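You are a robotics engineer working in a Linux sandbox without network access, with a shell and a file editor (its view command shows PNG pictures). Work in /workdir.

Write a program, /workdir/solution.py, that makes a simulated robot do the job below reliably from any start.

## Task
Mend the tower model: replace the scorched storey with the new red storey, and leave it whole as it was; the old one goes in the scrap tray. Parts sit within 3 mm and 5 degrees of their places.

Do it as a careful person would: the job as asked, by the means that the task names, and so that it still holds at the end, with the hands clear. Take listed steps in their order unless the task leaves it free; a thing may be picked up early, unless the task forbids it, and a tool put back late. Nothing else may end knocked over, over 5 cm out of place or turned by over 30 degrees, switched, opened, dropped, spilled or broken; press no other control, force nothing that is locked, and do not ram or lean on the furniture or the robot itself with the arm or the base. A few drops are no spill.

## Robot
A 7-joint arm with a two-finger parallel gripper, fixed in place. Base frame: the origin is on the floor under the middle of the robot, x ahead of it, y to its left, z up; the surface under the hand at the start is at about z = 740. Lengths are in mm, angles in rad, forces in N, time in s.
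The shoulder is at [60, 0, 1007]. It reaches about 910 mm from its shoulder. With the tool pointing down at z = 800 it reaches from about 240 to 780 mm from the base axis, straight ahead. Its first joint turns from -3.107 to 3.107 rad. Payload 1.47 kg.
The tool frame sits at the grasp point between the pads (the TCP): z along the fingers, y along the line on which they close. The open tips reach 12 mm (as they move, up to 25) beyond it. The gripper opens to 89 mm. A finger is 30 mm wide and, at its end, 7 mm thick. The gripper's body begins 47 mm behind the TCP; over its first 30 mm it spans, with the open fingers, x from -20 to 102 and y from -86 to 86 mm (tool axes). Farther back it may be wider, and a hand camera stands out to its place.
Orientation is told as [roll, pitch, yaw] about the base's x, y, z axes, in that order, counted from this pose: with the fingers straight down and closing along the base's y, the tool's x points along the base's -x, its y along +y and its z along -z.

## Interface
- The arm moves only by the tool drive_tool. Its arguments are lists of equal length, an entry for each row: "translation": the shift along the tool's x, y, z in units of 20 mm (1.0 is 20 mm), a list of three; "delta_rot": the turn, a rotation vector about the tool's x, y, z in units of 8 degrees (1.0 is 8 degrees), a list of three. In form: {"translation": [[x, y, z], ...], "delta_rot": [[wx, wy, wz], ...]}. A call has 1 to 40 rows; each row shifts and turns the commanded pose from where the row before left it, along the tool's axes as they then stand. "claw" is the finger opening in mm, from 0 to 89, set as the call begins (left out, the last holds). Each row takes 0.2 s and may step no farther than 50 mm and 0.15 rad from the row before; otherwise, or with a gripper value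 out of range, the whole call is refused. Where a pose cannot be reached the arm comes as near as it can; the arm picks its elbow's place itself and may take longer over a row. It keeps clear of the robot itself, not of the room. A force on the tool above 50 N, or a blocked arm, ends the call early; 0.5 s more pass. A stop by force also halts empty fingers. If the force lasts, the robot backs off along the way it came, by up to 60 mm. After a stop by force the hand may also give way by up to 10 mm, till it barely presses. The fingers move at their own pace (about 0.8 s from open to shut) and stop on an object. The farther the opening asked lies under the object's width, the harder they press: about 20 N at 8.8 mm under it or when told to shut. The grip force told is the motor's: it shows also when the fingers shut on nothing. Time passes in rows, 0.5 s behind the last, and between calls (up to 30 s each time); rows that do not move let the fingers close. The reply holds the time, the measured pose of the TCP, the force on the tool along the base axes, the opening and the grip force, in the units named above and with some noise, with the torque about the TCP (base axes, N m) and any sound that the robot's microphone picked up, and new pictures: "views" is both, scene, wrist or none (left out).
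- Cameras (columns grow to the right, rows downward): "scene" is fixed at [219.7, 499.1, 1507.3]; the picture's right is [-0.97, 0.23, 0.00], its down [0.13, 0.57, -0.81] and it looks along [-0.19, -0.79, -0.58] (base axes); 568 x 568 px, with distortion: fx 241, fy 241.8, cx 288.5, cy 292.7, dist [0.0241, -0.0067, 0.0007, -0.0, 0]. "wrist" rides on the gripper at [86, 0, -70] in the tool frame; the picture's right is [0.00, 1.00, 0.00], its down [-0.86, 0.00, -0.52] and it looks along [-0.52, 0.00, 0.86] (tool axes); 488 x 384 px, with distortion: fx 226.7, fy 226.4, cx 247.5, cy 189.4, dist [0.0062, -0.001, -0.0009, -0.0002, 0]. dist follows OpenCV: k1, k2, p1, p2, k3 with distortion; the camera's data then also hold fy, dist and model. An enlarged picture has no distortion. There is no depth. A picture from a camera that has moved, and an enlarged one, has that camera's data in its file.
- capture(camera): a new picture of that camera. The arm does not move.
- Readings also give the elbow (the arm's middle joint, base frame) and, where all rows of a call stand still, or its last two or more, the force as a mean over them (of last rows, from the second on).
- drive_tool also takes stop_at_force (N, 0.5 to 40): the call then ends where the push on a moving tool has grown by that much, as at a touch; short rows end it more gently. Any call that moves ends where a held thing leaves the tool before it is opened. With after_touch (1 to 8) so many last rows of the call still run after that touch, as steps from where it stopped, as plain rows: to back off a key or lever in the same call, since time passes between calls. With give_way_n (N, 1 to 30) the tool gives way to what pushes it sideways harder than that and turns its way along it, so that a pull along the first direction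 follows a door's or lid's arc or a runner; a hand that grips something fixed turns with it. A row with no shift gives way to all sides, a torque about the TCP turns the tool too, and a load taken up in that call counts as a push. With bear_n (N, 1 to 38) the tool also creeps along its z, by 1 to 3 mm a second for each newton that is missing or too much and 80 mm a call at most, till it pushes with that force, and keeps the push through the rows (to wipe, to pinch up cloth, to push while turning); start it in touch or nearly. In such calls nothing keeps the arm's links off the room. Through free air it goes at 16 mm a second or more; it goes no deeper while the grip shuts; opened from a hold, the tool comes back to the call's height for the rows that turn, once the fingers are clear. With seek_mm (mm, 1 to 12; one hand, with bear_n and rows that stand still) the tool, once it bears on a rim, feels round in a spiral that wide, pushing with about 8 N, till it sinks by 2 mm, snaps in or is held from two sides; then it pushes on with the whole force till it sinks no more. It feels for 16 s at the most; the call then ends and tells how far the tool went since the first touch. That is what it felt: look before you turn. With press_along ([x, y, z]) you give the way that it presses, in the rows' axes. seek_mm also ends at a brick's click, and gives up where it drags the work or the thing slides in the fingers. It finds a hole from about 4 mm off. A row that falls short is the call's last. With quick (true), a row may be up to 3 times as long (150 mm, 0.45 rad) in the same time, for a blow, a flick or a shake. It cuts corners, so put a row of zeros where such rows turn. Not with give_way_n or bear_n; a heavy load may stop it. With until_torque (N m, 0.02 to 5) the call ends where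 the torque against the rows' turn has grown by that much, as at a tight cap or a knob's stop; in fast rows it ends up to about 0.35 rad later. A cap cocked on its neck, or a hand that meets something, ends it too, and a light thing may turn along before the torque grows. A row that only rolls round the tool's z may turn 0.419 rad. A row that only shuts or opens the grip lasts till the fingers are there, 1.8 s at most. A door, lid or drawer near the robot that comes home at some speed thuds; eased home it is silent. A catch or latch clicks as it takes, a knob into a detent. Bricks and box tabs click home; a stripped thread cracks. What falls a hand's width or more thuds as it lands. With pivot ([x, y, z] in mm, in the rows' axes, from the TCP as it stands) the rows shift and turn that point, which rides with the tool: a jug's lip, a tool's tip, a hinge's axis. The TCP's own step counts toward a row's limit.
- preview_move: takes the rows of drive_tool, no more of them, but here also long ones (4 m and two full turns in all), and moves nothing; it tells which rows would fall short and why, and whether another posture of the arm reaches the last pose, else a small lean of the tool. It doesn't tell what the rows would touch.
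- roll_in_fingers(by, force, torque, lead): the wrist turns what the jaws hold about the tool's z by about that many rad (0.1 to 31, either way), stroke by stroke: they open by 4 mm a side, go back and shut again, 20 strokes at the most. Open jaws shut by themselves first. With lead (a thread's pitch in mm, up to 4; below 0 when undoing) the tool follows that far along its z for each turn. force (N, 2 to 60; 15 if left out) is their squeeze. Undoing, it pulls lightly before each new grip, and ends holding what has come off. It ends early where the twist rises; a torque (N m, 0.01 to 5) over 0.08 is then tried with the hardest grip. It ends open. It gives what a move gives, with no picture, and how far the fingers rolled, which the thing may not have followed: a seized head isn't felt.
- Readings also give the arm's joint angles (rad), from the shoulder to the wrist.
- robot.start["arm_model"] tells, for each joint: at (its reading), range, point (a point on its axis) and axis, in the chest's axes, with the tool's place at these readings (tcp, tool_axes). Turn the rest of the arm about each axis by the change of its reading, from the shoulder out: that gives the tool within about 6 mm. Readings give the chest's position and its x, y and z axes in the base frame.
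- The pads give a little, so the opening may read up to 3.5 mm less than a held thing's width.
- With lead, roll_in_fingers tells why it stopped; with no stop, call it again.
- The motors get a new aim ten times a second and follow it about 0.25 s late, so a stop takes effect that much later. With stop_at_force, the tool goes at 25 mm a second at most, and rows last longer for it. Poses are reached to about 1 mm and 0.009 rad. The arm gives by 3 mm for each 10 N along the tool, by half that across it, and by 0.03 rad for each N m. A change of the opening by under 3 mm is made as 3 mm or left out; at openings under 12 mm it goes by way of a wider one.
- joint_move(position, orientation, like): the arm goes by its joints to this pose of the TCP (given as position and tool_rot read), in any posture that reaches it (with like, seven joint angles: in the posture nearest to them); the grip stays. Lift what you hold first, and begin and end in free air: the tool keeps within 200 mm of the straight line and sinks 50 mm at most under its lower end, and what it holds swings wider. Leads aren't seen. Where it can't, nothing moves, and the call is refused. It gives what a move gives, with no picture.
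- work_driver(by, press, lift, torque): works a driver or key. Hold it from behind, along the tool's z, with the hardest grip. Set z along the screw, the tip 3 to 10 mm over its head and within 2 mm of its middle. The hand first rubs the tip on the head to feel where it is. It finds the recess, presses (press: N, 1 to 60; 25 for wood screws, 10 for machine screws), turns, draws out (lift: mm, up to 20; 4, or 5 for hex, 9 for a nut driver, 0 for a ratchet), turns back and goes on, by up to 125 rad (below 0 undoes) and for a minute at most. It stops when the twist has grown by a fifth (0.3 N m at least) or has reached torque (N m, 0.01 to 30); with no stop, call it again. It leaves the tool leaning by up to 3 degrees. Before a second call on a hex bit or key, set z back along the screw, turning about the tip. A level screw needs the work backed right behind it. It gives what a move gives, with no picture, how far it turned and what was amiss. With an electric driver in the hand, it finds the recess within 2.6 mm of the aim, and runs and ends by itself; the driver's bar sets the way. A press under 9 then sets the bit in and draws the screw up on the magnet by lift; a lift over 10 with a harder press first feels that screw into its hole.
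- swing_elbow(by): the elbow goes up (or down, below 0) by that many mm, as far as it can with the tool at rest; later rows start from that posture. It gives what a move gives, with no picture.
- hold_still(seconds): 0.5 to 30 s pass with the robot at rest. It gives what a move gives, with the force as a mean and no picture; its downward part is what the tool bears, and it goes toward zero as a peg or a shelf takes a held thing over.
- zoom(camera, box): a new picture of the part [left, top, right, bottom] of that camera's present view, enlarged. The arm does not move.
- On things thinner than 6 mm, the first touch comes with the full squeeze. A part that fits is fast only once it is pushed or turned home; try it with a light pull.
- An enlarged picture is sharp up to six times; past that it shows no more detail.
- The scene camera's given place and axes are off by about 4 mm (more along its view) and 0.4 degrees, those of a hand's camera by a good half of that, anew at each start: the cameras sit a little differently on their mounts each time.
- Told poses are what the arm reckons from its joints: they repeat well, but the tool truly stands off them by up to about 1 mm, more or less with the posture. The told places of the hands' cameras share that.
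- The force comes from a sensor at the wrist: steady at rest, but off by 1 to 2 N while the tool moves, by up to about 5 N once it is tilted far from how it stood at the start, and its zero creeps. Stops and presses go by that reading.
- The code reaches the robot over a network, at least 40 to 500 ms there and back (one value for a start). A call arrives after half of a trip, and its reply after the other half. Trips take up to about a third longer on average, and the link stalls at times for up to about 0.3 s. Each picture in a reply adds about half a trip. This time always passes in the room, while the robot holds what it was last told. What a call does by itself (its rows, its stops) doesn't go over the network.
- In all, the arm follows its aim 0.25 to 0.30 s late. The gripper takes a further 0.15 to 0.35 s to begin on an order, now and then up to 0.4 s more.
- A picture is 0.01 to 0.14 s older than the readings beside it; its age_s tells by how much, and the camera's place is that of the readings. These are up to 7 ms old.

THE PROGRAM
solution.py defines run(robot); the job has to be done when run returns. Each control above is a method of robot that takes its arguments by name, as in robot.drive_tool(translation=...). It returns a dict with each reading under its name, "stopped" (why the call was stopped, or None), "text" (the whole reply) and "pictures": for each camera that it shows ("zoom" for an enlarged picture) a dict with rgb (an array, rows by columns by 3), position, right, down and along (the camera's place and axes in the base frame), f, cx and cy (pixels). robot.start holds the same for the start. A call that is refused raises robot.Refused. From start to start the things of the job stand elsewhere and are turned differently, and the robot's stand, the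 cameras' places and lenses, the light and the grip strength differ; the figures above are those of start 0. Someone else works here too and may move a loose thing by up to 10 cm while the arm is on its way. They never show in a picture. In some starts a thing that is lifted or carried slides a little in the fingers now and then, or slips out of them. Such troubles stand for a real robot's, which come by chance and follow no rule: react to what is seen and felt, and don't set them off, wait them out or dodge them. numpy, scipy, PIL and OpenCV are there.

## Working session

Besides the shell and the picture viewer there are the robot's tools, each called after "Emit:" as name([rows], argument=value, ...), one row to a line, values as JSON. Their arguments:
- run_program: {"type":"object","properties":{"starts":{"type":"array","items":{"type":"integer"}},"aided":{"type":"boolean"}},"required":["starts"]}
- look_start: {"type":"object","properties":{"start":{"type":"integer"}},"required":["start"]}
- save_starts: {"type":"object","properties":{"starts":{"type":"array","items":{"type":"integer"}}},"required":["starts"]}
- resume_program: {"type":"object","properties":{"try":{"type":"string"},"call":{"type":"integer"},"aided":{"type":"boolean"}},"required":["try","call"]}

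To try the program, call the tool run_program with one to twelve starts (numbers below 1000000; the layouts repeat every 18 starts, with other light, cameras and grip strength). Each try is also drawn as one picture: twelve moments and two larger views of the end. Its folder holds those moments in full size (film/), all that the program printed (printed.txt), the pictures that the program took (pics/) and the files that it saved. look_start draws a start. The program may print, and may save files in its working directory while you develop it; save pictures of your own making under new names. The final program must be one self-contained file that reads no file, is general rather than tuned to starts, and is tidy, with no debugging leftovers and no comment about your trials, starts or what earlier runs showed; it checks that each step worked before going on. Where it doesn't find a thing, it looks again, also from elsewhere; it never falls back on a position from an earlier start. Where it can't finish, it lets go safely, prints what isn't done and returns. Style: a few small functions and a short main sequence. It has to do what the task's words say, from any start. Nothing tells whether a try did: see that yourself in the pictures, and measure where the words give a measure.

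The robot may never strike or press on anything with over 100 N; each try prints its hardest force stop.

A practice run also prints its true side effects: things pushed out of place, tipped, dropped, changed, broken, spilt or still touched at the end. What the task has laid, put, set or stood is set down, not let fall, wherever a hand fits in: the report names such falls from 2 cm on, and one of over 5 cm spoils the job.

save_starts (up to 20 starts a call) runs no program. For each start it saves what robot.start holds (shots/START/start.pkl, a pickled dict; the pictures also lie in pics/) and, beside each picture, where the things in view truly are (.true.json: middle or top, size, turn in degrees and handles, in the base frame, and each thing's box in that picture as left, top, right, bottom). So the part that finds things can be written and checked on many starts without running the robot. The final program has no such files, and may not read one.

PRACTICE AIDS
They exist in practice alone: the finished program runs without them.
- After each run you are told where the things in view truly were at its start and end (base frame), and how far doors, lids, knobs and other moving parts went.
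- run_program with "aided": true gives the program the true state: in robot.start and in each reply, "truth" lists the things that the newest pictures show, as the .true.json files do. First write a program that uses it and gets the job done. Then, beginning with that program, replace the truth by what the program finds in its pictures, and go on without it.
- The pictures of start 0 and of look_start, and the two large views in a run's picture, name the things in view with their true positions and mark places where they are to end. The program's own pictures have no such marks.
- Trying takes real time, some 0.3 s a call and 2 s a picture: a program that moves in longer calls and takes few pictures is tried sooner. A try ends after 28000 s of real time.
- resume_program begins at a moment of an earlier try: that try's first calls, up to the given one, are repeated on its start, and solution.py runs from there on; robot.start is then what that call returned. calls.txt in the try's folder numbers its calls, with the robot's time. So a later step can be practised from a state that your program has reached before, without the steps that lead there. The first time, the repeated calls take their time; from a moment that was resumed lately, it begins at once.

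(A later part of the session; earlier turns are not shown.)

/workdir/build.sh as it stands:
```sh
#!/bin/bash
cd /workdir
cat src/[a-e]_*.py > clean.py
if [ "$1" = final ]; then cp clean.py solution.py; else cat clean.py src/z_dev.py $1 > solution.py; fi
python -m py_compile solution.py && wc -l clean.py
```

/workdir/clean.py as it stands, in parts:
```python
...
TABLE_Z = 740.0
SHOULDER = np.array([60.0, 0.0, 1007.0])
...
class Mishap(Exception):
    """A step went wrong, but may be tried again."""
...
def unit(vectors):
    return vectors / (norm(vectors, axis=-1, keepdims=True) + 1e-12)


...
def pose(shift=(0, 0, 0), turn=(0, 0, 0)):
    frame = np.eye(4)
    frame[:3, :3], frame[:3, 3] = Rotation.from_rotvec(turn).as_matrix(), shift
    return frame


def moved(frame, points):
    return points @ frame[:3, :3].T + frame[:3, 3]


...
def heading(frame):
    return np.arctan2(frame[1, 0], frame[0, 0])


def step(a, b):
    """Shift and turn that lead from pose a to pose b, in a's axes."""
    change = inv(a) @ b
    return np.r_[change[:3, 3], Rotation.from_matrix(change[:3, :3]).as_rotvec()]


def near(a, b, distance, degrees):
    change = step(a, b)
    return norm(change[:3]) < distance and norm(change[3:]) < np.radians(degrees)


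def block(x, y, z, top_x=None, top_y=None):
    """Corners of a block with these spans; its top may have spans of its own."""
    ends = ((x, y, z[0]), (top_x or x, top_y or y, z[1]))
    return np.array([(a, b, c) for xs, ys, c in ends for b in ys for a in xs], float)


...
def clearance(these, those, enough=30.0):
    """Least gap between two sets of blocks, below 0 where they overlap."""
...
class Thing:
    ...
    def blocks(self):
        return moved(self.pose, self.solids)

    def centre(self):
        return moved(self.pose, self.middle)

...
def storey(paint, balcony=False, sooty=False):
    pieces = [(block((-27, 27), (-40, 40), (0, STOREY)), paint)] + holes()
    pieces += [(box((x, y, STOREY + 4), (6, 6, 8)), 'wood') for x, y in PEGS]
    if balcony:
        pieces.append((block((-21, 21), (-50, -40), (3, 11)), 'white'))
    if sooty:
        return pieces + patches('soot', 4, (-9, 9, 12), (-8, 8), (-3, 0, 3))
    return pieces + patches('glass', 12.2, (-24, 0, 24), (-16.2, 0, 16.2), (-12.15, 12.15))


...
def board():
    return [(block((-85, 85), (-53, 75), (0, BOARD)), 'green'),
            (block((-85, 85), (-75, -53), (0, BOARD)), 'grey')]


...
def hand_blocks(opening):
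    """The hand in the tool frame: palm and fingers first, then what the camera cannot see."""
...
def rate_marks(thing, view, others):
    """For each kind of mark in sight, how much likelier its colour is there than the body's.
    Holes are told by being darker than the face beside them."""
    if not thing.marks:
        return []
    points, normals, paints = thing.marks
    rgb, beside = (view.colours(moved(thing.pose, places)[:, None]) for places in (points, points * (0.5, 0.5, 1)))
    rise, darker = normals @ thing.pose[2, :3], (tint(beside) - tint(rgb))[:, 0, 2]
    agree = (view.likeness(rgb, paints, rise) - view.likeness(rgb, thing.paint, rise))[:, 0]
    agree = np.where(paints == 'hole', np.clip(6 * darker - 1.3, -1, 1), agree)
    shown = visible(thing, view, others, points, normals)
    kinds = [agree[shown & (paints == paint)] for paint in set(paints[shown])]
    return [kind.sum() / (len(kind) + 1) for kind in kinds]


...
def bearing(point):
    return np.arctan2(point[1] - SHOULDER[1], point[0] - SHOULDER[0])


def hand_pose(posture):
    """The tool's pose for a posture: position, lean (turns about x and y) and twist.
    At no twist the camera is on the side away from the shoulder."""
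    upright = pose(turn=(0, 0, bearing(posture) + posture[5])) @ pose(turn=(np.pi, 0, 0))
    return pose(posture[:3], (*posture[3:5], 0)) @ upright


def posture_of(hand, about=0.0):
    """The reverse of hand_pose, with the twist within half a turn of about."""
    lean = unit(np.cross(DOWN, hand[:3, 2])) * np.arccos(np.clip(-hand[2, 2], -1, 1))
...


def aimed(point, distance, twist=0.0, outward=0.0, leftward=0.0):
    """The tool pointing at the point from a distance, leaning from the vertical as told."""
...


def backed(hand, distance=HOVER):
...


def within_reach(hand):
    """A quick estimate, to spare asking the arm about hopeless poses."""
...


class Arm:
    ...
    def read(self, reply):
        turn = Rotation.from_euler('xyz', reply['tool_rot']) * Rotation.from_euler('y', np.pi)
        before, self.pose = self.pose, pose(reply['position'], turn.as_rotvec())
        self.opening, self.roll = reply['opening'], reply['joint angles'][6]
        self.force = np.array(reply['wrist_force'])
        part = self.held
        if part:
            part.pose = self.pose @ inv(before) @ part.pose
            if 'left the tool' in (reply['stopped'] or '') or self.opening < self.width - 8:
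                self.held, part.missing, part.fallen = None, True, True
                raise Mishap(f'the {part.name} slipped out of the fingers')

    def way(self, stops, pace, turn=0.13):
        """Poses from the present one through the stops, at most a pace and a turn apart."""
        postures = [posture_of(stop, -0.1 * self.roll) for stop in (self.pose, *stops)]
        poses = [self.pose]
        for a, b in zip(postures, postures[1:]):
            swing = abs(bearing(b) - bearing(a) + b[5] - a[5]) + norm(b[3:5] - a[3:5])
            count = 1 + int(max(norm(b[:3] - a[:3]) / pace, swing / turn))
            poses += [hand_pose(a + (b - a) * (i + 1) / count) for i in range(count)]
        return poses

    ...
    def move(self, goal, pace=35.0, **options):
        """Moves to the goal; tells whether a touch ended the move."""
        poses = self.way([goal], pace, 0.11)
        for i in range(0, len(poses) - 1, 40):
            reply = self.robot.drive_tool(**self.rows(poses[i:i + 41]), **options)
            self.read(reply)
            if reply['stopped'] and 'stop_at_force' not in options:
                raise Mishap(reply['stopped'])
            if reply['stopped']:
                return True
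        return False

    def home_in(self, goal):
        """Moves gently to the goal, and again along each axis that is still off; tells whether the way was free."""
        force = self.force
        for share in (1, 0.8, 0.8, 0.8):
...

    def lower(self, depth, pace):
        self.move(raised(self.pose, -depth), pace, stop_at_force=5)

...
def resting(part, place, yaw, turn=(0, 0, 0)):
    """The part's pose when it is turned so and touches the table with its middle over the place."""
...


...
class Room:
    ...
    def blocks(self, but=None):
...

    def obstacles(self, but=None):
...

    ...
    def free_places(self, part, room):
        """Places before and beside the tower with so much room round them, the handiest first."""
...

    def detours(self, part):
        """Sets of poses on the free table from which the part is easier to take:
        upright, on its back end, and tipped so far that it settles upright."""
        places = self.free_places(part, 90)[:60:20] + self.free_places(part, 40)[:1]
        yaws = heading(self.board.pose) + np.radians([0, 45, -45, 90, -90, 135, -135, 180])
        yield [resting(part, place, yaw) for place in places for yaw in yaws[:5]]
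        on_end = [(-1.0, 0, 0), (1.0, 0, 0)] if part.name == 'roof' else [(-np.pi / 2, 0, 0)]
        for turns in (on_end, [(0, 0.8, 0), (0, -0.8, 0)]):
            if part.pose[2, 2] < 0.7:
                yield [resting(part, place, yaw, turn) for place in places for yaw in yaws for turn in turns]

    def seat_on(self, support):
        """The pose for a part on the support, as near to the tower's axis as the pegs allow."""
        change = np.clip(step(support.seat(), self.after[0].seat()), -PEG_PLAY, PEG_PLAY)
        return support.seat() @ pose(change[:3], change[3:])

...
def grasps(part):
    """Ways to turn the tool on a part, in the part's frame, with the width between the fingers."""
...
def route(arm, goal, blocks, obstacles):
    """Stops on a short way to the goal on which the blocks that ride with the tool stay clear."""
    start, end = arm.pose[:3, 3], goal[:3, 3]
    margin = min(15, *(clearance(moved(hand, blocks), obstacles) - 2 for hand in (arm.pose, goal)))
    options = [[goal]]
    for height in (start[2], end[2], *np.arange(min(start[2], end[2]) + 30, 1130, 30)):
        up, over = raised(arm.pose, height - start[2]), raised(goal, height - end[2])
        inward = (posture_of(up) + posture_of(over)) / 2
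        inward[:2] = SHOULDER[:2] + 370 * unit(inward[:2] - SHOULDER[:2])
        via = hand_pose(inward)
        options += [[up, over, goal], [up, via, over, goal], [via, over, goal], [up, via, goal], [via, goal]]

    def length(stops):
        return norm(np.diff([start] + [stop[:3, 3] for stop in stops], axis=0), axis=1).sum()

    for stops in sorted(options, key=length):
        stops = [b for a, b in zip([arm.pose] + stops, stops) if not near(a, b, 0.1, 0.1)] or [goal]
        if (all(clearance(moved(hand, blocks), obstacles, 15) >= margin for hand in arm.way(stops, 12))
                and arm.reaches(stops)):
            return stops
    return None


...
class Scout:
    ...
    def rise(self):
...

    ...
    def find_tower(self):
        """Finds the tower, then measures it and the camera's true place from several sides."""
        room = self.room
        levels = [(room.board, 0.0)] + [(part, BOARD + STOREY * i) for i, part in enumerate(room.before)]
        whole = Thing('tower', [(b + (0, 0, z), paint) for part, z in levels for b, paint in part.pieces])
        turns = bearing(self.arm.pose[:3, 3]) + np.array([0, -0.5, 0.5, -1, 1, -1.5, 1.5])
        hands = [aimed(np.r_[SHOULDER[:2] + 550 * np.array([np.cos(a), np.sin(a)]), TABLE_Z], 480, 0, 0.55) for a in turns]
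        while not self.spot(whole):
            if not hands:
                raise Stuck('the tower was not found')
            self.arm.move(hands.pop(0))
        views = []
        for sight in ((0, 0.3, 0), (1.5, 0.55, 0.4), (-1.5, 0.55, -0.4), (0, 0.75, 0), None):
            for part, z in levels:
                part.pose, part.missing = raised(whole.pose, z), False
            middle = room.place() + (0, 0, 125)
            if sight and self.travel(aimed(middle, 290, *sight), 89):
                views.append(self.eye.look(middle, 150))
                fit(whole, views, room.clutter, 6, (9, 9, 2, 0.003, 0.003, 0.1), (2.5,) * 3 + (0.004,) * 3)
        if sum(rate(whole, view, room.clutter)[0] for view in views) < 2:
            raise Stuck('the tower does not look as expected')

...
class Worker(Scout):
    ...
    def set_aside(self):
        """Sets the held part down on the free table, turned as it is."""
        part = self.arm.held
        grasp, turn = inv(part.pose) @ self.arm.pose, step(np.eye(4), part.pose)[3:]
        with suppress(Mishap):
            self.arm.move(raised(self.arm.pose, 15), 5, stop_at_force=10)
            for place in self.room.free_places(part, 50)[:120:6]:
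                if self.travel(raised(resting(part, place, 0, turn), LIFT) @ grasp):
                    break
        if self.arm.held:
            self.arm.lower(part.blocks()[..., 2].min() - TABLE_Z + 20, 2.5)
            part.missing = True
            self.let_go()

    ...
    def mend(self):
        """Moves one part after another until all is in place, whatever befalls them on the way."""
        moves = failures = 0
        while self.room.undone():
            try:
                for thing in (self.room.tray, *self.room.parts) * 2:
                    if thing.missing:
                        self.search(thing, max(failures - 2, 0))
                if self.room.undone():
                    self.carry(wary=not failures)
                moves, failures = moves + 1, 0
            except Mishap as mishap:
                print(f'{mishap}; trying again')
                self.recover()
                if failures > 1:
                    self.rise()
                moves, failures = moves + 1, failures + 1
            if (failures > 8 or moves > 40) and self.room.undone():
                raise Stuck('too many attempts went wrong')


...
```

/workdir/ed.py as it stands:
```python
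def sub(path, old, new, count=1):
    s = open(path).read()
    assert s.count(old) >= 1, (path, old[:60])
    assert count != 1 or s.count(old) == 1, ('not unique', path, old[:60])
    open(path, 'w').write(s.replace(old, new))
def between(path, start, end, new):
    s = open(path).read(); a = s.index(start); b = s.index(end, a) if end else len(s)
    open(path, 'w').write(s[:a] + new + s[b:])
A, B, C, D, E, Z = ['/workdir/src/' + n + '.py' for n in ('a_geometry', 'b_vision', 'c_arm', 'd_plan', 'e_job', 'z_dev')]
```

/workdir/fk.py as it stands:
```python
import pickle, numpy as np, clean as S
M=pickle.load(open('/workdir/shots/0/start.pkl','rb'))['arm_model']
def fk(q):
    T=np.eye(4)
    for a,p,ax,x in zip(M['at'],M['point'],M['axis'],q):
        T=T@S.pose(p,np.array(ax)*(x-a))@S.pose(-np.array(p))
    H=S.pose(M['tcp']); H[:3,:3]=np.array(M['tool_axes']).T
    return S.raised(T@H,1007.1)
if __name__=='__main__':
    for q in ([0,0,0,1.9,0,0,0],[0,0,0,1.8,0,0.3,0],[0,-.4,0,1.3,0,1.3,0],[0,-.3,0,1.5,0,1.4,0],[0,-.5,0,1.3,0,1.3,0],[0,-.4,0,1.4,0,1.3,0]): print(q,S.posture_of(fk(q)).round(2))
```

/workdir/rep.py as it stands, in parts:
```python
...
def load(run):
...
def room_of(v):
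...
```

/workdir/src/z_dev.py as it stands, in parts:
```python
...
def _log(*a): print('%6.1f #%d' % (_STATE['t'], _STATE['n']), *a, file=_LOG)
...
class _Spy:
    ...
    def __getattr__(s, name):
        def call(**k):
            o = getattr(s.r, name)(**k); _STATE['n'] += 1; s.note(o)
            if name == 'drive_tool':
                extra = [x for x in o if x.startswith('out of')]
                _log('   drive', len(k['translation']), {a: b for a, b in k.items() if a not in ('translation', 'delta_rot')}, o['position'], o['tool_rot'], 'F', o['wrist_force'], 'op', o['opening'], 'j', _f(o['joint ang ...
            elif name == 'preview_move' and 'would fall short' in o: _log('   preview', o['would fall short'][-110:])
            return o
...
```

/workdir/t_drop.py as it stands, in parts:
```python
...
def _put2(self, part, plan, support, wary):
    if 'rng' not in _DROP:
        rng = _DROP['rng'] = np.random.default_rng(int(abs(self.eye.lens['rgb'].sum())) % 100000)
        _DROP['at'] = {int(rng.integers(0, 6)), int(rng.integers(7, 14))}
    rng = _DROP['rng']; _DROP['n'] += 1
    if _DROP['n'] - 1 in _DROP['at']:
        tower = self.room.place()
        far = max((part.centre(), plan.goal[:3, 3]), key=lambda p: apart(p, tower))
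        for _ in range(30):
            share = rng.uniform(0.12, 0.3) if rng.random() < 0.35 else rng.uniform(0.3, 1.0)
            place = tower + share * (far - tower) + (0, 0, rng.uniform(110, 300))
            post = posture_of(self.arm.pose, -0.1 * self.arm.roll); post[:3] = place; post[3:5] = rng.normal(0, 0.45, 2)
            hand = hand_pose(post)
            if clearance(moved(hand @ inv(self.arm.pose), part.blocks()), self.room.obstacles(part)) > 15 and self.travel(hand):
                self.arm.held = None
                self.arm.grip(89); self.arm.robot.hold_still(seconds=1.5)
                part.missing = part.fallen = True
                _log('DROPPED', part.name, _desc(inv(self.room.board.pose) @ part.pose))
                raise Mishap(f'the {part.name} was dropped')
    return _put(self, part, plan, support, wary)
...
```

```bash
cd /workdir && python - <<'E'
from ed import *
sub(A,"block((-21, 21), (-50, -40), (3, 11))","block((-21, 21), (-50, -40), (1.5, 10.5))")
sub(B,"np.clip(6 * darker - 1.3, -1, 1)","np.clip(4 * darker - 0.5, -0.25, 1)")
sub(C,'''def hand_pose(posture):''','''def around(angle, distance, height):
    """The point at this bearing and distance from the shoulder."""
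    return np.r_[SHOULDER[:2] + distance * np.array([np.cos(angle), np.sin(angle)]), height]


def hand_pose(posture):''')
sub(C,"""        self.opening, self.roll = reply['opening'], reply['joint angles'][6]
        self.force = np.array(reply['wrist_force'])
""","""        self.opening, self.joints, self.force = reply['opening'], reply['joint angles'], np.array(reply['wrist_force'])
""")
sub(C,"-0.1 * self.roll","-0.1 * self.joints[6]")
sub(C,"""                return True
        return False

    def home_in""","""                return True
        if not near(self.pose, goal, 15, 6):
            raise Mishap('the arm fell short')
        return False

    def home_in""")
sub(C,'''    def lower(''','''    def wound_up(self):
        return max(abs(self.joints[2]), abs(self.joints[4])) > 1.5

    def unwind(self):
        """Gets the joints back to their usual posture, by way of one that is stretched out high over the table."""
        angle = bearing(self.pose[:3, 3])
        for distance, height, lean, bends in ((660, 1255, 1.24, (0, 1.9, 0)), (397, 1154, 0.34, (-0.4, 2.0, 1.2))):
            hand = aimed(around(angle, distance, height), 0, 0, lean)
            turn = Rotation.from_matrix(hand[:3, :3]) * Rotation.from_euler('y', -np.pi)
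            with suppress(self.robot.Refused):
                self.read(self.robot.joint_move(position=hand[:3, 3].tolist(), orientation=turn.as_euler('xyz').tolist(),
                                                like=[angle, bends[0], 0, bends[1], 0, bends[2], 0]))

    def lower(''')
sub(D,"""        inward[:2] = SHOULDER[:2] + 370 * unit(inward[:2] - SHOULDER[:2])
""","""        inward[:3] = around(bearing(inward), 370, height)
""")
sub(E,"aimed(np.r_[SHOULDER[:2] + 550 * np.array([np.cos(a), np.sin(a)]), TABLE_Z], 480, 0, 0.55) for a in turns","aimed(around(turn, 550, TABLE_Z), 480, 0, 0.55) for turn in turns")
sub(E,"""            try:
                for thing in (self.room.tray""","""            try:
                if (self.arm.wound_up() or failures > 2) and self.rise():
                    self.arm.unwind()
                for thing in (self.room.tray""")
sub(E,"""                if failures > 1:
                    self.rise()
""","")
sub(Z,"            elif name == 'preview_move'","            elif name == 'joint_move': _log('   JOINT', o['position'], o['joint angles'], o['stopped'])\n            elif name == 'preview_move'")
sub('t_drop.py',"self.arm.roll","self.arm.joints[6]")
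E
./build.sh t_drop.py; python - <<'E'
import fk, clean as S, rep, numpy as np
print(S.posture_of(fk.fk([0,-.4,0,2.0,0,1.2,0])).round(2))
L=rep.load('runs/016_start6'); v=[v for v in L if v.n<=165][-1]; v2=[v for v in L if v.n>162][0]
room=rep.room_of(v2); room.clutter=v.clutter; p=room.old; print(p.pose.round(2), np.linalg.norm(p.centre()[:2]-S.SHOULDER[:2]))
print('clutter gap',S.clearance(p.blocks(),room.clutter,300), S.moved(np.linalg.inv(room.board.pose),p.centre()))
for g,w in S.grasps(p):
    h=p.pose@g
    if h[2,2]<-.3:
        hb=S.backed(h,12)
        print(w,S.posture_of(h)[3:].round(2),S.within_reach(hb),S.within_reach(S.backed(h,72)),[round(S.clearance(S.moved(hb,S.hand_blocks(w+10)),o)) for o in (room.clutter,room.blocks(p),room.obstacles(p)[-1:])]) if S.within_reach(hb) else 0
E
```

```text
1126 clean.py
[ 4.93200e+02  1.20000e-01  1.15782e+03  0.00000e+00 -3.40000e-01
 -0.00000e+00]
[[-3.8000e-01 -9.2000e-01 -1.0000e-02  6.9653e+02]
 [-9.1000e-01  3.8000e-01 -1.8000e-01 -4.8862e+02]
 [ 1.8000e-01 -6.0000e-02 -9.8000e-01  7.7842e+02]
 [ 0.0000e+00  0.0000e+00  0.0000e+00  1.0000e+00]] 804.0365599545133
clutter gap 34.98694611861879 [  6.79297857 186.05249735  22.74813909]
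54.0 [-0.31 -0.31  0.29] True True [29, 30, 3]
54.0 [-0.37 -0.48  0.31] True True [30, 17, 1]
54.0 [-0.43 -0.65  0.33] True True [30, 1, 0]
54.0 [-0.48 -0.81  0.35] True True [30, -3, -1]
54.0 [-0.52 -0.98  0.37] True True [30, -23, -4]
54.0 [-0.52 -0.98 -2.78] True True [30, -49, -47]
54.0 [-0.48 -0.81 -2.8 ] True True [30, -44, -28]
```

```bash
cd /workdir && python - <<'E'
from ed import *
sub(C,"(397, 1154, 0.34,","(433, 1158, 0.34,")
between(D,"    def detours","    def seat_on",'''    def detours(self, part):
        """Sets of poses on the free table from which the part is easier to take:
        upright, on an end, tipped so far that it settles upright, and as it lies."""
        places = self.free_places(part, 90)[:60:20] + self.free_places(part, 40)[:1]
        yaws = heading(self.board.pose) + np.radians([0, 45, -45, 90, -90, 135, -135, 180])
        yield [resting(part, place, yaw) for place in places for yaw in yaws[:5]]
        if part.pose[2, 2] < 0.7:
            angle = 1.0 if part.name == 'roof' else np.pi / 2
            on_end = [(-angle, 0, 0)] if 'white' in part.paints[1:] else [(-angle, 0, 0), (angle, 0, 0)]
            for turns in (on_end, [(0, 0.8, 0), (0, -0.8, 0)], [turn_of(part.pose)]):
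                yield [resting(part, place, yaw, turn) for place in places for yaw in yaws for turn in turns]

''')
sub(A,'''def step(a, b):
    """Shift and turn that lead from pose a to pose b, in a's axes."""
    change = inv(a) @ b
    return np.r_[change[:3, 3], Rotation.from_matrix(change[:3, :3]).as_rotvec()]
''','''def turn_of(frame):
    return Rotation.from_matrix(frame[:3, :3]).as_rotvec()


def step(a, b):
    """Shift and turn that lead from pose a to pose b, in a's axes."""
    change = inv(a) @ b
    return np.r_[change[:3, 3], turn_of(change)]
''')
sub(E,"step(np.eye(4), part.pose)[3:]","turn_of(part.pose)")
E
./build.sh t_drop.py
```

```text
1131 clean.py
```

Emit:
run_program(starts=[14,1,10,6,0,5], aided=true)

```text
start 14: the program ran to its end; ended at 503 s after 444 calls; force stops 0; side effects: none; picture: runs/019_start14/film.png
truly, at the start (base frame, mm): grey storey middle [499.0, -357.0, 775.0], turned -135.0 degrees; red storey middle [611.0, -252.0, 759.0], turned 17.0 degrees; cream storey middle [495.0, -354.0, 837.0], turned -135.0 degrees; yellow storey middle [499.0, -357.0, 868.0], turned -135.0 degrees; blue storey middle [495.0, -354.0, 899.0], turned -135.0 degrees; white storey middle [499.0, -357.0, 930.0], turned -135.0 degrees; model roof middle [498.0, -357.0, 964.0], turned -135.0 degrees; scorched storey middle [499.0, -357.0, 806.0], turned -135.0 degrees; scrap tray top [304.0, -629.0, 744.0], turned -135.0 degrees
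truly, at the end (base frame, mm): grey storey middle [498.0, -357.0, 775.0], turned -135.0 degrees; red storey middle [498.0, -357.0, 806.0], turned -135.0 degrees; cream storey middle [495.0, -353.0, 837.0], turned -135.0 degrees; yellow storey middle [498.0, -357.0, 868.0], turned -135.0 degrees; blue storey middle [494.0, -354.0, 899.0], turned -135.0 degrees; white storey middle [497.0, -357.0, 930.0], turned -135.0 degrees; model roof middle [498.0, -357.0, 964.0], turned -135.0 degrees; scorched storey middle [302.0, -627.0, 763.0], turned 165.0 degrees; scrap tray top [304.0, -629.0, 744.0], turned -135.0 degrees; tower baseboard middle [498.0, -357.0, 752.0], turned -135.0 degrees
the white storey was dropped; trying again
the white storey is not where it should be; trying again
the white storey was dropped; trying again
The tower is mended.
t=503 calls=444 cpu=24

start 1: the program ran to its end; ended at 154 s after 181 calls; force stops 0; side effects: flats white on the floor; picture: runs/019_start1/film.png
truly, at the start (base frame, mm): grey storey middle [463.0, -392.0, 775.0], turned -135.0 degrees; red storey middle [567.0, -214.0, 759.0], turned 147.0 degrees; cream storey middle [460.0, -389.0, 837.0], turned -135.0 degrees; yellow storey middle [463.0, -392.0, 868.0], turned -135.0 degrees; blue storey middle [460.0, -389.0, 899.0], turned -135.0 degrees; white storey middle [463.0, -392.0, 930.0], turned -135.0 degrees; model roof middle [463.0, -392.0, 964.0], turned -135.0 degrees; scorched storey middle [463.0, -392.0, 806.0], turned -135.0 degrees; scrap tray top [269.0, -665.0, 744.0], turned -135.0 degrees
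truly, at the end (base frame, mm): grey storey middle [463.0, -393.0, 775.0], turned -135.0 degrees; red storey middle [567.0, -214.0, 759.0], turned 147.0 degrees; cream storey middle [460.0, -389.0, 837.0], turned -135.0 degrees; yellow storey middle [463.0, -393.0, 868.0], turned -135.0 degrees; blue storey middle [460.0, -390.0, 899.0], turned -135.0 degrees; white storey middle [313.0, -16.0, 27.0], turned -162.0 degrees; model roof middle [305.0, -469.0, 762.0], turned -135.0 degrees; scorched storey middle [463.0, -393.0, 806.0], turned -135.0 degrees; scrap tray top [269.0, -665.0, 744.0], turned -135.0 degrees; tower baseboard middle [463.0, -393.0, 752.0], turned -135.0 degrees
the white storey was dropped; trying again
Stopped: the white storey was not found. Not done: put the scorched storey in the tray; set the red storey on the tower; set the cream storey on the tower; set the yellow storey on the tower; set the blue storey on the tower; set the white storey on the tower; set the roof on the tower.
t=154 calls=181 cpu=25

start 10: the program ran to its end; ended at 523 s after 409 calls; force stops 0; side effects: none; picture: runs/019_start10/film.png
truly, at the start (base frame, mm): grey storey middle [499.0, -357.0, 775.0], turned -135.0 degrees; red storey middle [651.0, -244.0, 759.0], turned 99.0 degrees; cream storey middle [495.0, -354.0, 837.0], turned -135.0 degrees; yellow storey middle [499.0, -357.0, 868.0], turned -135.0 degrees; blue storey middle [495.0, -354.0, 899.0], turned -135.0 degrees; white storey middle [499.0, -357.0, 930.0], turned -135.0 degrees; model roof middle [498.0, -357.0, 964.0], turned -135.0 degrees; scorched storey middle [499.0, -357.0, 806.0], turned -135.0 degrees; scrap tray top [304.0, -629.0, 744.0],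 turned -135.0 degrees
truly, at the end (base frame, mm): grey storey middle [498.0, -357.0, 775.0], turned -135.0 degrees; red storey middle [499.0, -357.0, 806.0], turned -135.0 degrees; cream storey middle [495.0, -354.0, 837.0], turned -135.0 degrees; yellow storey middle [499.0, -357.0, 868.0], turned -135.0 degrees; blue storey middle [495.0, -353.0, 899.0], turned -135.0 degrees; white storey middle [499.0, -357.0, 930.0], turned -135.0 degrees; model roof middle [498.0, -357.0, 964.0], turned -135.0 degrees; scorched storey middle [303.0, -630.0, 763.0], turned -135.0 degrees; scrap tray top [303.0, -631.0, 744.0], turned -135.0 degrees; tower baseboard middle [499.0, -357.0, 752.0], turned -135.0 degrees
the blue storey slipped out of the fingers; trying again
the yellow storey was dropped; trying again
the cream storey was dropped; trying again
the white storey is not where it should be; trying again
The tower is mended.
t=523 calls=409 cpu=16

start 6: the program ran to its end; ended at 910 s after 695 calls; force stops 0; side effects: none; picture: runs/019_start6/film.png
truly, at the start (base frame, mm): grey storey middle [569.0, -357.0, 775.0], turned -135.0 degrees; red storey middle [738.0, -186.0, 759.0], turned -81.0 degrees; cream storey middle [566.0, -354.0, 837.0], turned -135.0 degrees; yellow storey middle [569.0, -357.0, 868.0], turned -135.0 degrees; blue storey middle [566.0, -354.0, 899.0], turned -135.0 degrees; white storey middle [569.0, -357.0, 930.0], turned -135.0 degrees; model roof middle [569.0, -357.0, 964.0], turned -135.0 degrees; scorched storey middle [569.0, -357.0, 806.0], turned -135.0 degrees; scrap tray top [375.0, -629.0, 744.0], turned -135.0 degrees
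truly, at the end (base frame, mm): grey storey middle [570.0, -355.0, 775.0], turned -135.0 degrees; red storey middle [570.0, -355.0, 806.0], turned -135.0 degrees; cream storey middle [566.0, -352.0, 837.0], turned -135.0 degrees; yellow storey middle [570.0, -356.0, 868.0], turned -135.0 degrees; blue storey middle [567.0, -352.0, 899.0], turned -135.0 degrees; white storey middle [571.0, -356.0, 930.0], turned -135.0 degrees; model roof middle [571.0, -356.0, 964.0], turned -135.0 degrees; scorched storey middle [374.0, -631.0, 763.0], turned 105.0 degrees; scrap tray top [375.0, -629.0, 744.0], turned -135.0 degrees; tower baseboard middle [570.0, -356.0, 752.0], turned -135.0 degrees
the scorched storey was dropped; trying again
the roof is not where it should be; trying again
the roof was dropped; trying again
the roof is not seen in the fingers; trying again
The tower is mended.
t=910 calls=695 cpu=34

start 0: the program ran to its end; ended at 650 s after 484 calls; force stops 0; side effects: none; picture: runs/019_start0/film.png
truly, at the start (base frame, mm): grey storey middle [534.0, -463.0, 775.0], turned -135.0 degrees; red storey middle [607.0, -264.0, 759.0], turned -27.0 degrees; cream storey middle [530.0, -460.0, 837.0], turned -135.0 degrees; yellow storey middle [534.0, -463.0, 868.0], turned -135.0 degrees; blue storey middle [530.0, -460.0, 899.0], turned -135.0 degrees; white storey middle [534.0, -463.0, 930.0], turned -135.0 degrees; model roof middle [534.0, -463.0, 964.0], turned -135.0 degrees; scorched storey middle [534.0, -463.0, 806.0], turned -135.0 degrees; scrap tray top [339.0, -735.0, 744.0], turned -135.0 degrees
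truly, at the end (base frame, mm): grey storey middle [533.0, -464.0, 775.0], turned -135.0 degrees; red storey middle [532.0, -464.0, 806.0], turned -135.0 degrees; cream storey middle [621.0, -318.0, 785.0], turned -135.0 degrees; yellow storey middle [323.0, -400.0, 759.0], turned -135.0 degrees; blue storey middle [255.0, -566.0, 759.0], turned -135.0 degrees; white storey middle [403.0, -333.0, 759.0], turned -139.0 degrees; model roof middle [375.0, -538.0, 762.0], turned -135.0 degrees; scorched storey middle [339.0, -734.0, 763.0], turned -135.0 degrees; scrap tray top [339.0, -735.0, 744.0], turned -135.0 degrees; tower baseboard middle [534.0, -464.0, 752.0], turned -135.0 degrees
the blue storey was dropped; trying again
the blue storey is not where it should be; trying again
the blue storey is not where it should be; trying again
the cream storey was dropped; trying again
the cream storey is not seen in the fingers; trying again
the cream storey is not seen in the fingers; trying again
the cream storey is not seen in the fingers; trying again
the cream storey is not seen in the fingers; trying again
the cream storey is not seen in the fingers; trying again
the cream storey is not seen in the fingers; trying again
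the cream storey is not seen in the fingers; trying again
the cream storey is not seen in the fingers; trying again
Stopped: too many attempts went wrong. Not done: set the cream storey on the tower; set the yellow storey on the tower; set the blue storey on the tower; set the white storey on the tower; set the roof on the tower.
t=650 calls=484 cpu=30

start 5: the program ran to its end; ended at 627 s after 453 calls; force stops 0; side effects: none; picture: runs/019_start5/film.png
truly, at the start (base frame, mm): grey storey middle [534.0, -392.0, 775.0], turned -135.0 degrees; red storey middle [525.0, -169.0, 759.0], turned 118.0 degrees; cream storey middle [530.0, -389.0, 837.0], turned -135.0 degrees; yellow storey middle [534.0, -392.0, 868.0], turned -135.0 degrees; blue storey middle [530.0, -389.0, 899.0], turned -135.0 degrees; white storey middle [534.0, -392.0, 930.0], turned -135.0 degrees; model roof middle [534.0, -392.0, 964.0], turned -135.0 degrees; scorched storey middle [534.0, -392.0, 806.0], turned -135.0 degrees; scrap tray top [339.0, -665.0, 744.0], turned -135.0 degrees
truly, at the end (base frame, mm): grey storey middle [534.0, -392.0, 775.0], turned -135.0 degrees; red storey middle [534.0, -392.0, 806.0], turned -135.0 degrees; cream storey middle [530.0, -389.0, 837.0], turned -135.0 degrees; yellow storey middle [534.0, -393.0, 868.0], turned -135.0 degrees; blue storey middle [530.0, -389.0, 899.0], turned -135.0 degrees; white storey middle [534.0, -392.0, 930.0], turned -135.0 degrees; model roof middle [534.0, -392.0, 964.0], turned -135.0 degrees; scorched storey middle [338.0, -663.0, 763.0], turned -165.0 degrees; scrap tray top [339.0, -665.0, 744.0], turned -135.0 degrees; tower baseboard middle [534.0, -392.0, 752.0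], turned -135.0 degrees
the cream storey was dropped; trying again
the red storey was dropped; trying again
The tower is mended.
t=627 calls=453 cpu=22
```

```bash
cd /workdir && ls && ls runs | tail -30 && cat build.sh && wc -l src/*.py && cat lg.sh rep.py t_drop.py
```

```text
__pycache__
body.py
body_aided0.py
build.sh
clean.py
colstat.py
dims.py
ed.py
ev.py
fk.py
geo.py
lg.sh
lib0.py
meas.py
meas2.py
meas3.py
mont.py
pics
rep.py
runs
shots
show.py
solution.py
src
src_v1
src_v2
start0
summ.py
t_drop.py
013_start15
013_start5
013_start6
013_start8
014_start11
014_start12
014_start2
014_start4
014_start7
014_start9
015_start12
015_start13
015_start14
015_start16
015_start17
015_start3
016_start1
016_start10
016_start14
016_start3
016_start6
016_start8
017_start14
018_start14
019_start0
019_start1
019_start10
019_start14
019_start5
019_start6
#!/bin/bash
cd /workdir
cat src/[a-e]_*.py > clean.py
if [ "$1" = final ]; then cp clean.py solution.py; else cat clean.py src/z_dev.py $1 > solution.py; fi
python -m py_compile solution.py && wc -l clean.py
  224 src/a_geometry.py
  287 src/b_vision.py
  131 src/c_arm.py
  214 src/d_plan.py
  275 src/e_job.py
   96 src/z_dev.py
 1227 total
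#!/bin/bash
# lg.sh run from to [grep -v pattern]
awk -F'#' -v a=$2 -v b=$3 '{split($2,x," "); if (x[1]>=a && x[1]<=b) print}' runs/$1/log.txt | grep -v -E "${4:-preview}" | sed -e 's/truetilt/tt/; s/stop_at_force/saf/; s/stopped in row/STOP/' | cut -c1-${5:-170}
"""Replay helper: rebuilds Views from a run folder."""
import pickle, sys, glob, types, importlib, numpy as np, cv2
import clean as S
def load(run):
    d=pickle.load(open(f'{run}/views.pkl','rb')); out=[]
    files=sorted(glob.glob(f'{run}/pics/*_zoom.png'),key=lambda f:int(f.split('/')[-1].split('_')[0]))
    for r,f in zip(d['views'],files):
        eye=types.SimpleNamespace(mount=d['mount'],table=d['table'],correction=r['correction'],arm=types.SimpleNamespace(opening=r['opening']))
        rgb=cv2.imread(f)[...,::-1].copy(); t=r['told']
        v=S.View(eye,dict(rgb=rgb,position=t[:3,3],right=t[:3,0],down=t[:3,1],along=t[:3,2],f=r['f'],cx=r['centre'][0],cy=r['centre'][1])); v.rec=r; v.raw=rgb; v.n=r['n']; v.run=run; v.clutter=d['clutter']
        out.append(v)
    return out
def room_of(v):
    room=S.Room()
    for t in (room.board,room.tray,*room.parts): t.pose=v.rec['poses'].get(t.name)
    return room
def thing_of(room,name):
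    for t in (room.board,room.tray,*room.parts):
        if t.name==name: return t
    levels=[(room.board,0.0)]+[(p,S.BOARD+S.STOREY*i) for i,p in enumerate(room.before)]
    return S.Thing('tower',[(b+(0,0,z),paint) for p,z in levels for b,paint in p.pieces])
def draw(v,thing=None,others=None,sc=1,text=''):
    im=(255*(v.raw/255.)**0.75).astype(np.uint8); im=cv2.resize(im,None,fx=sc,fy=sc,interpolation=cv2.INTER_CUBIC)
    P=lambda p:((v.pixels(p)+.5)*sc-.5).round().astype(int)
    for f in v.fingers: cv2.polylines(im,[cv2.convexHull(P(f).clip(-1e4,1e4).astype(np.int32))],True,(90,90,255),1)
    if thing is not None and thing.pose is not None:
        try:
            pts,ac,ol,off,st,_,_,gr=S.scan_edges(thing,v,others,2)
            ok=(st*(abs(off)<0.5+gr)).max(1)>0.15
            for p,o,k in zip(P(S.moved(thing.pose,pts)),ol,ok): cv2.circle(im,tuple(map(int,p)),1,((0,255,0) if k else (255,0,255)) if o else (0,255,255),-1)
        except S.Mishap: pass
    cv2.putText(im,f'{v.run.split("/")[-1]} #{v.n} {text}',(3,12),0,.42,(255,255,0),1)
    return im
def sheet(ims,cols,f='pics/a.png'):
    h=max(i.shape[0] for i in ims); w=max(i.shape[1] for i in ims)
    ims=[np.pad(i,((0,h-i.shape[0]),(0,w-i.shape[1]),(0,0))) for i in ims]
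    while len(ims)%cols: ims.append(ims[0]*0)
    cv2.imwrite(f,np.vstack([np.hstack(ims[i:i+cols]) for i in range(0,len(ims),cols)])[...,::-1])
def show(v,sc=1):
    if not v.rec['fits']: return draw(v,sc=sc)
    name,pose,r=v.rec['fits'][-1][:3]; room=room_of(v); t=thing_of(room,name); o=room.blocks(t) if name!='tower' else np.empty((0,8,3)); t.pose=pose
    return draw(v,t,o,sc,'%s %.2f %.2f'%(name,*r[:2]))
if __name__=='__main__':
    V={v.n:v for v in load(sys.argv[1])}; sheet([show(V[int(n)]) for n in sys.argv[2:]],4)

# ---- provoked drops (development only)
_put = Worker.put
_DROP = dict(n=0)
def _put2(self, part, plan, support, wary):
    if 'rng' not in _DROP:
        rng = _DROP['rng'] = np.random.default_rng(int(abs(self.eye.lens['rgb'].sum())) % 100000)
        _DROP['at'] = {int(rng.integers(0, 6)), int(rng.integers(7, 14))}
    rng = _DROP['rng']; _DROP['n'] += 1
    if _DROP['n'] - 1 in _DROP['at']:
        tower = self.room.place()
        far = max((part.centre(), plan.goal[:3, 3]), key=lambda p: apart(p, tower))
        for _ in range(30):
            share = rng.uniform(0.12, 0.3) if rng.random() < 0.35 else rng.uniform(0.3, 1.0)
            place = tower + share * (far - tower) + (0, 0, rng.uniform(110, 300))
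            post = posture_of(self.arm.pose, -0.1 * self.arm.joints[6]); post[:3] = place; post[3:5] = rng.normal(0, 0.45, 2)
            hand = hand_pose(post)
            if clearance(moved(hand @ inv(self.arm.pose), part.blocks()), self.room.obstacles(part)) > 15 and self.travel(hand):
                self.arm.held = None
                self.arm.grip(89); self.arm.robot.hold_still(seconds=1.5)
                part.missing = part.fallen = True
                _log('DROPPED', part.name, _desc(inv(self.room.board.pose) @ part.pose))
                raise Mishap(f'the {part.name} was dropped')
    return _put(self, part, plan, support, wary)
Worker.put = _put2
```

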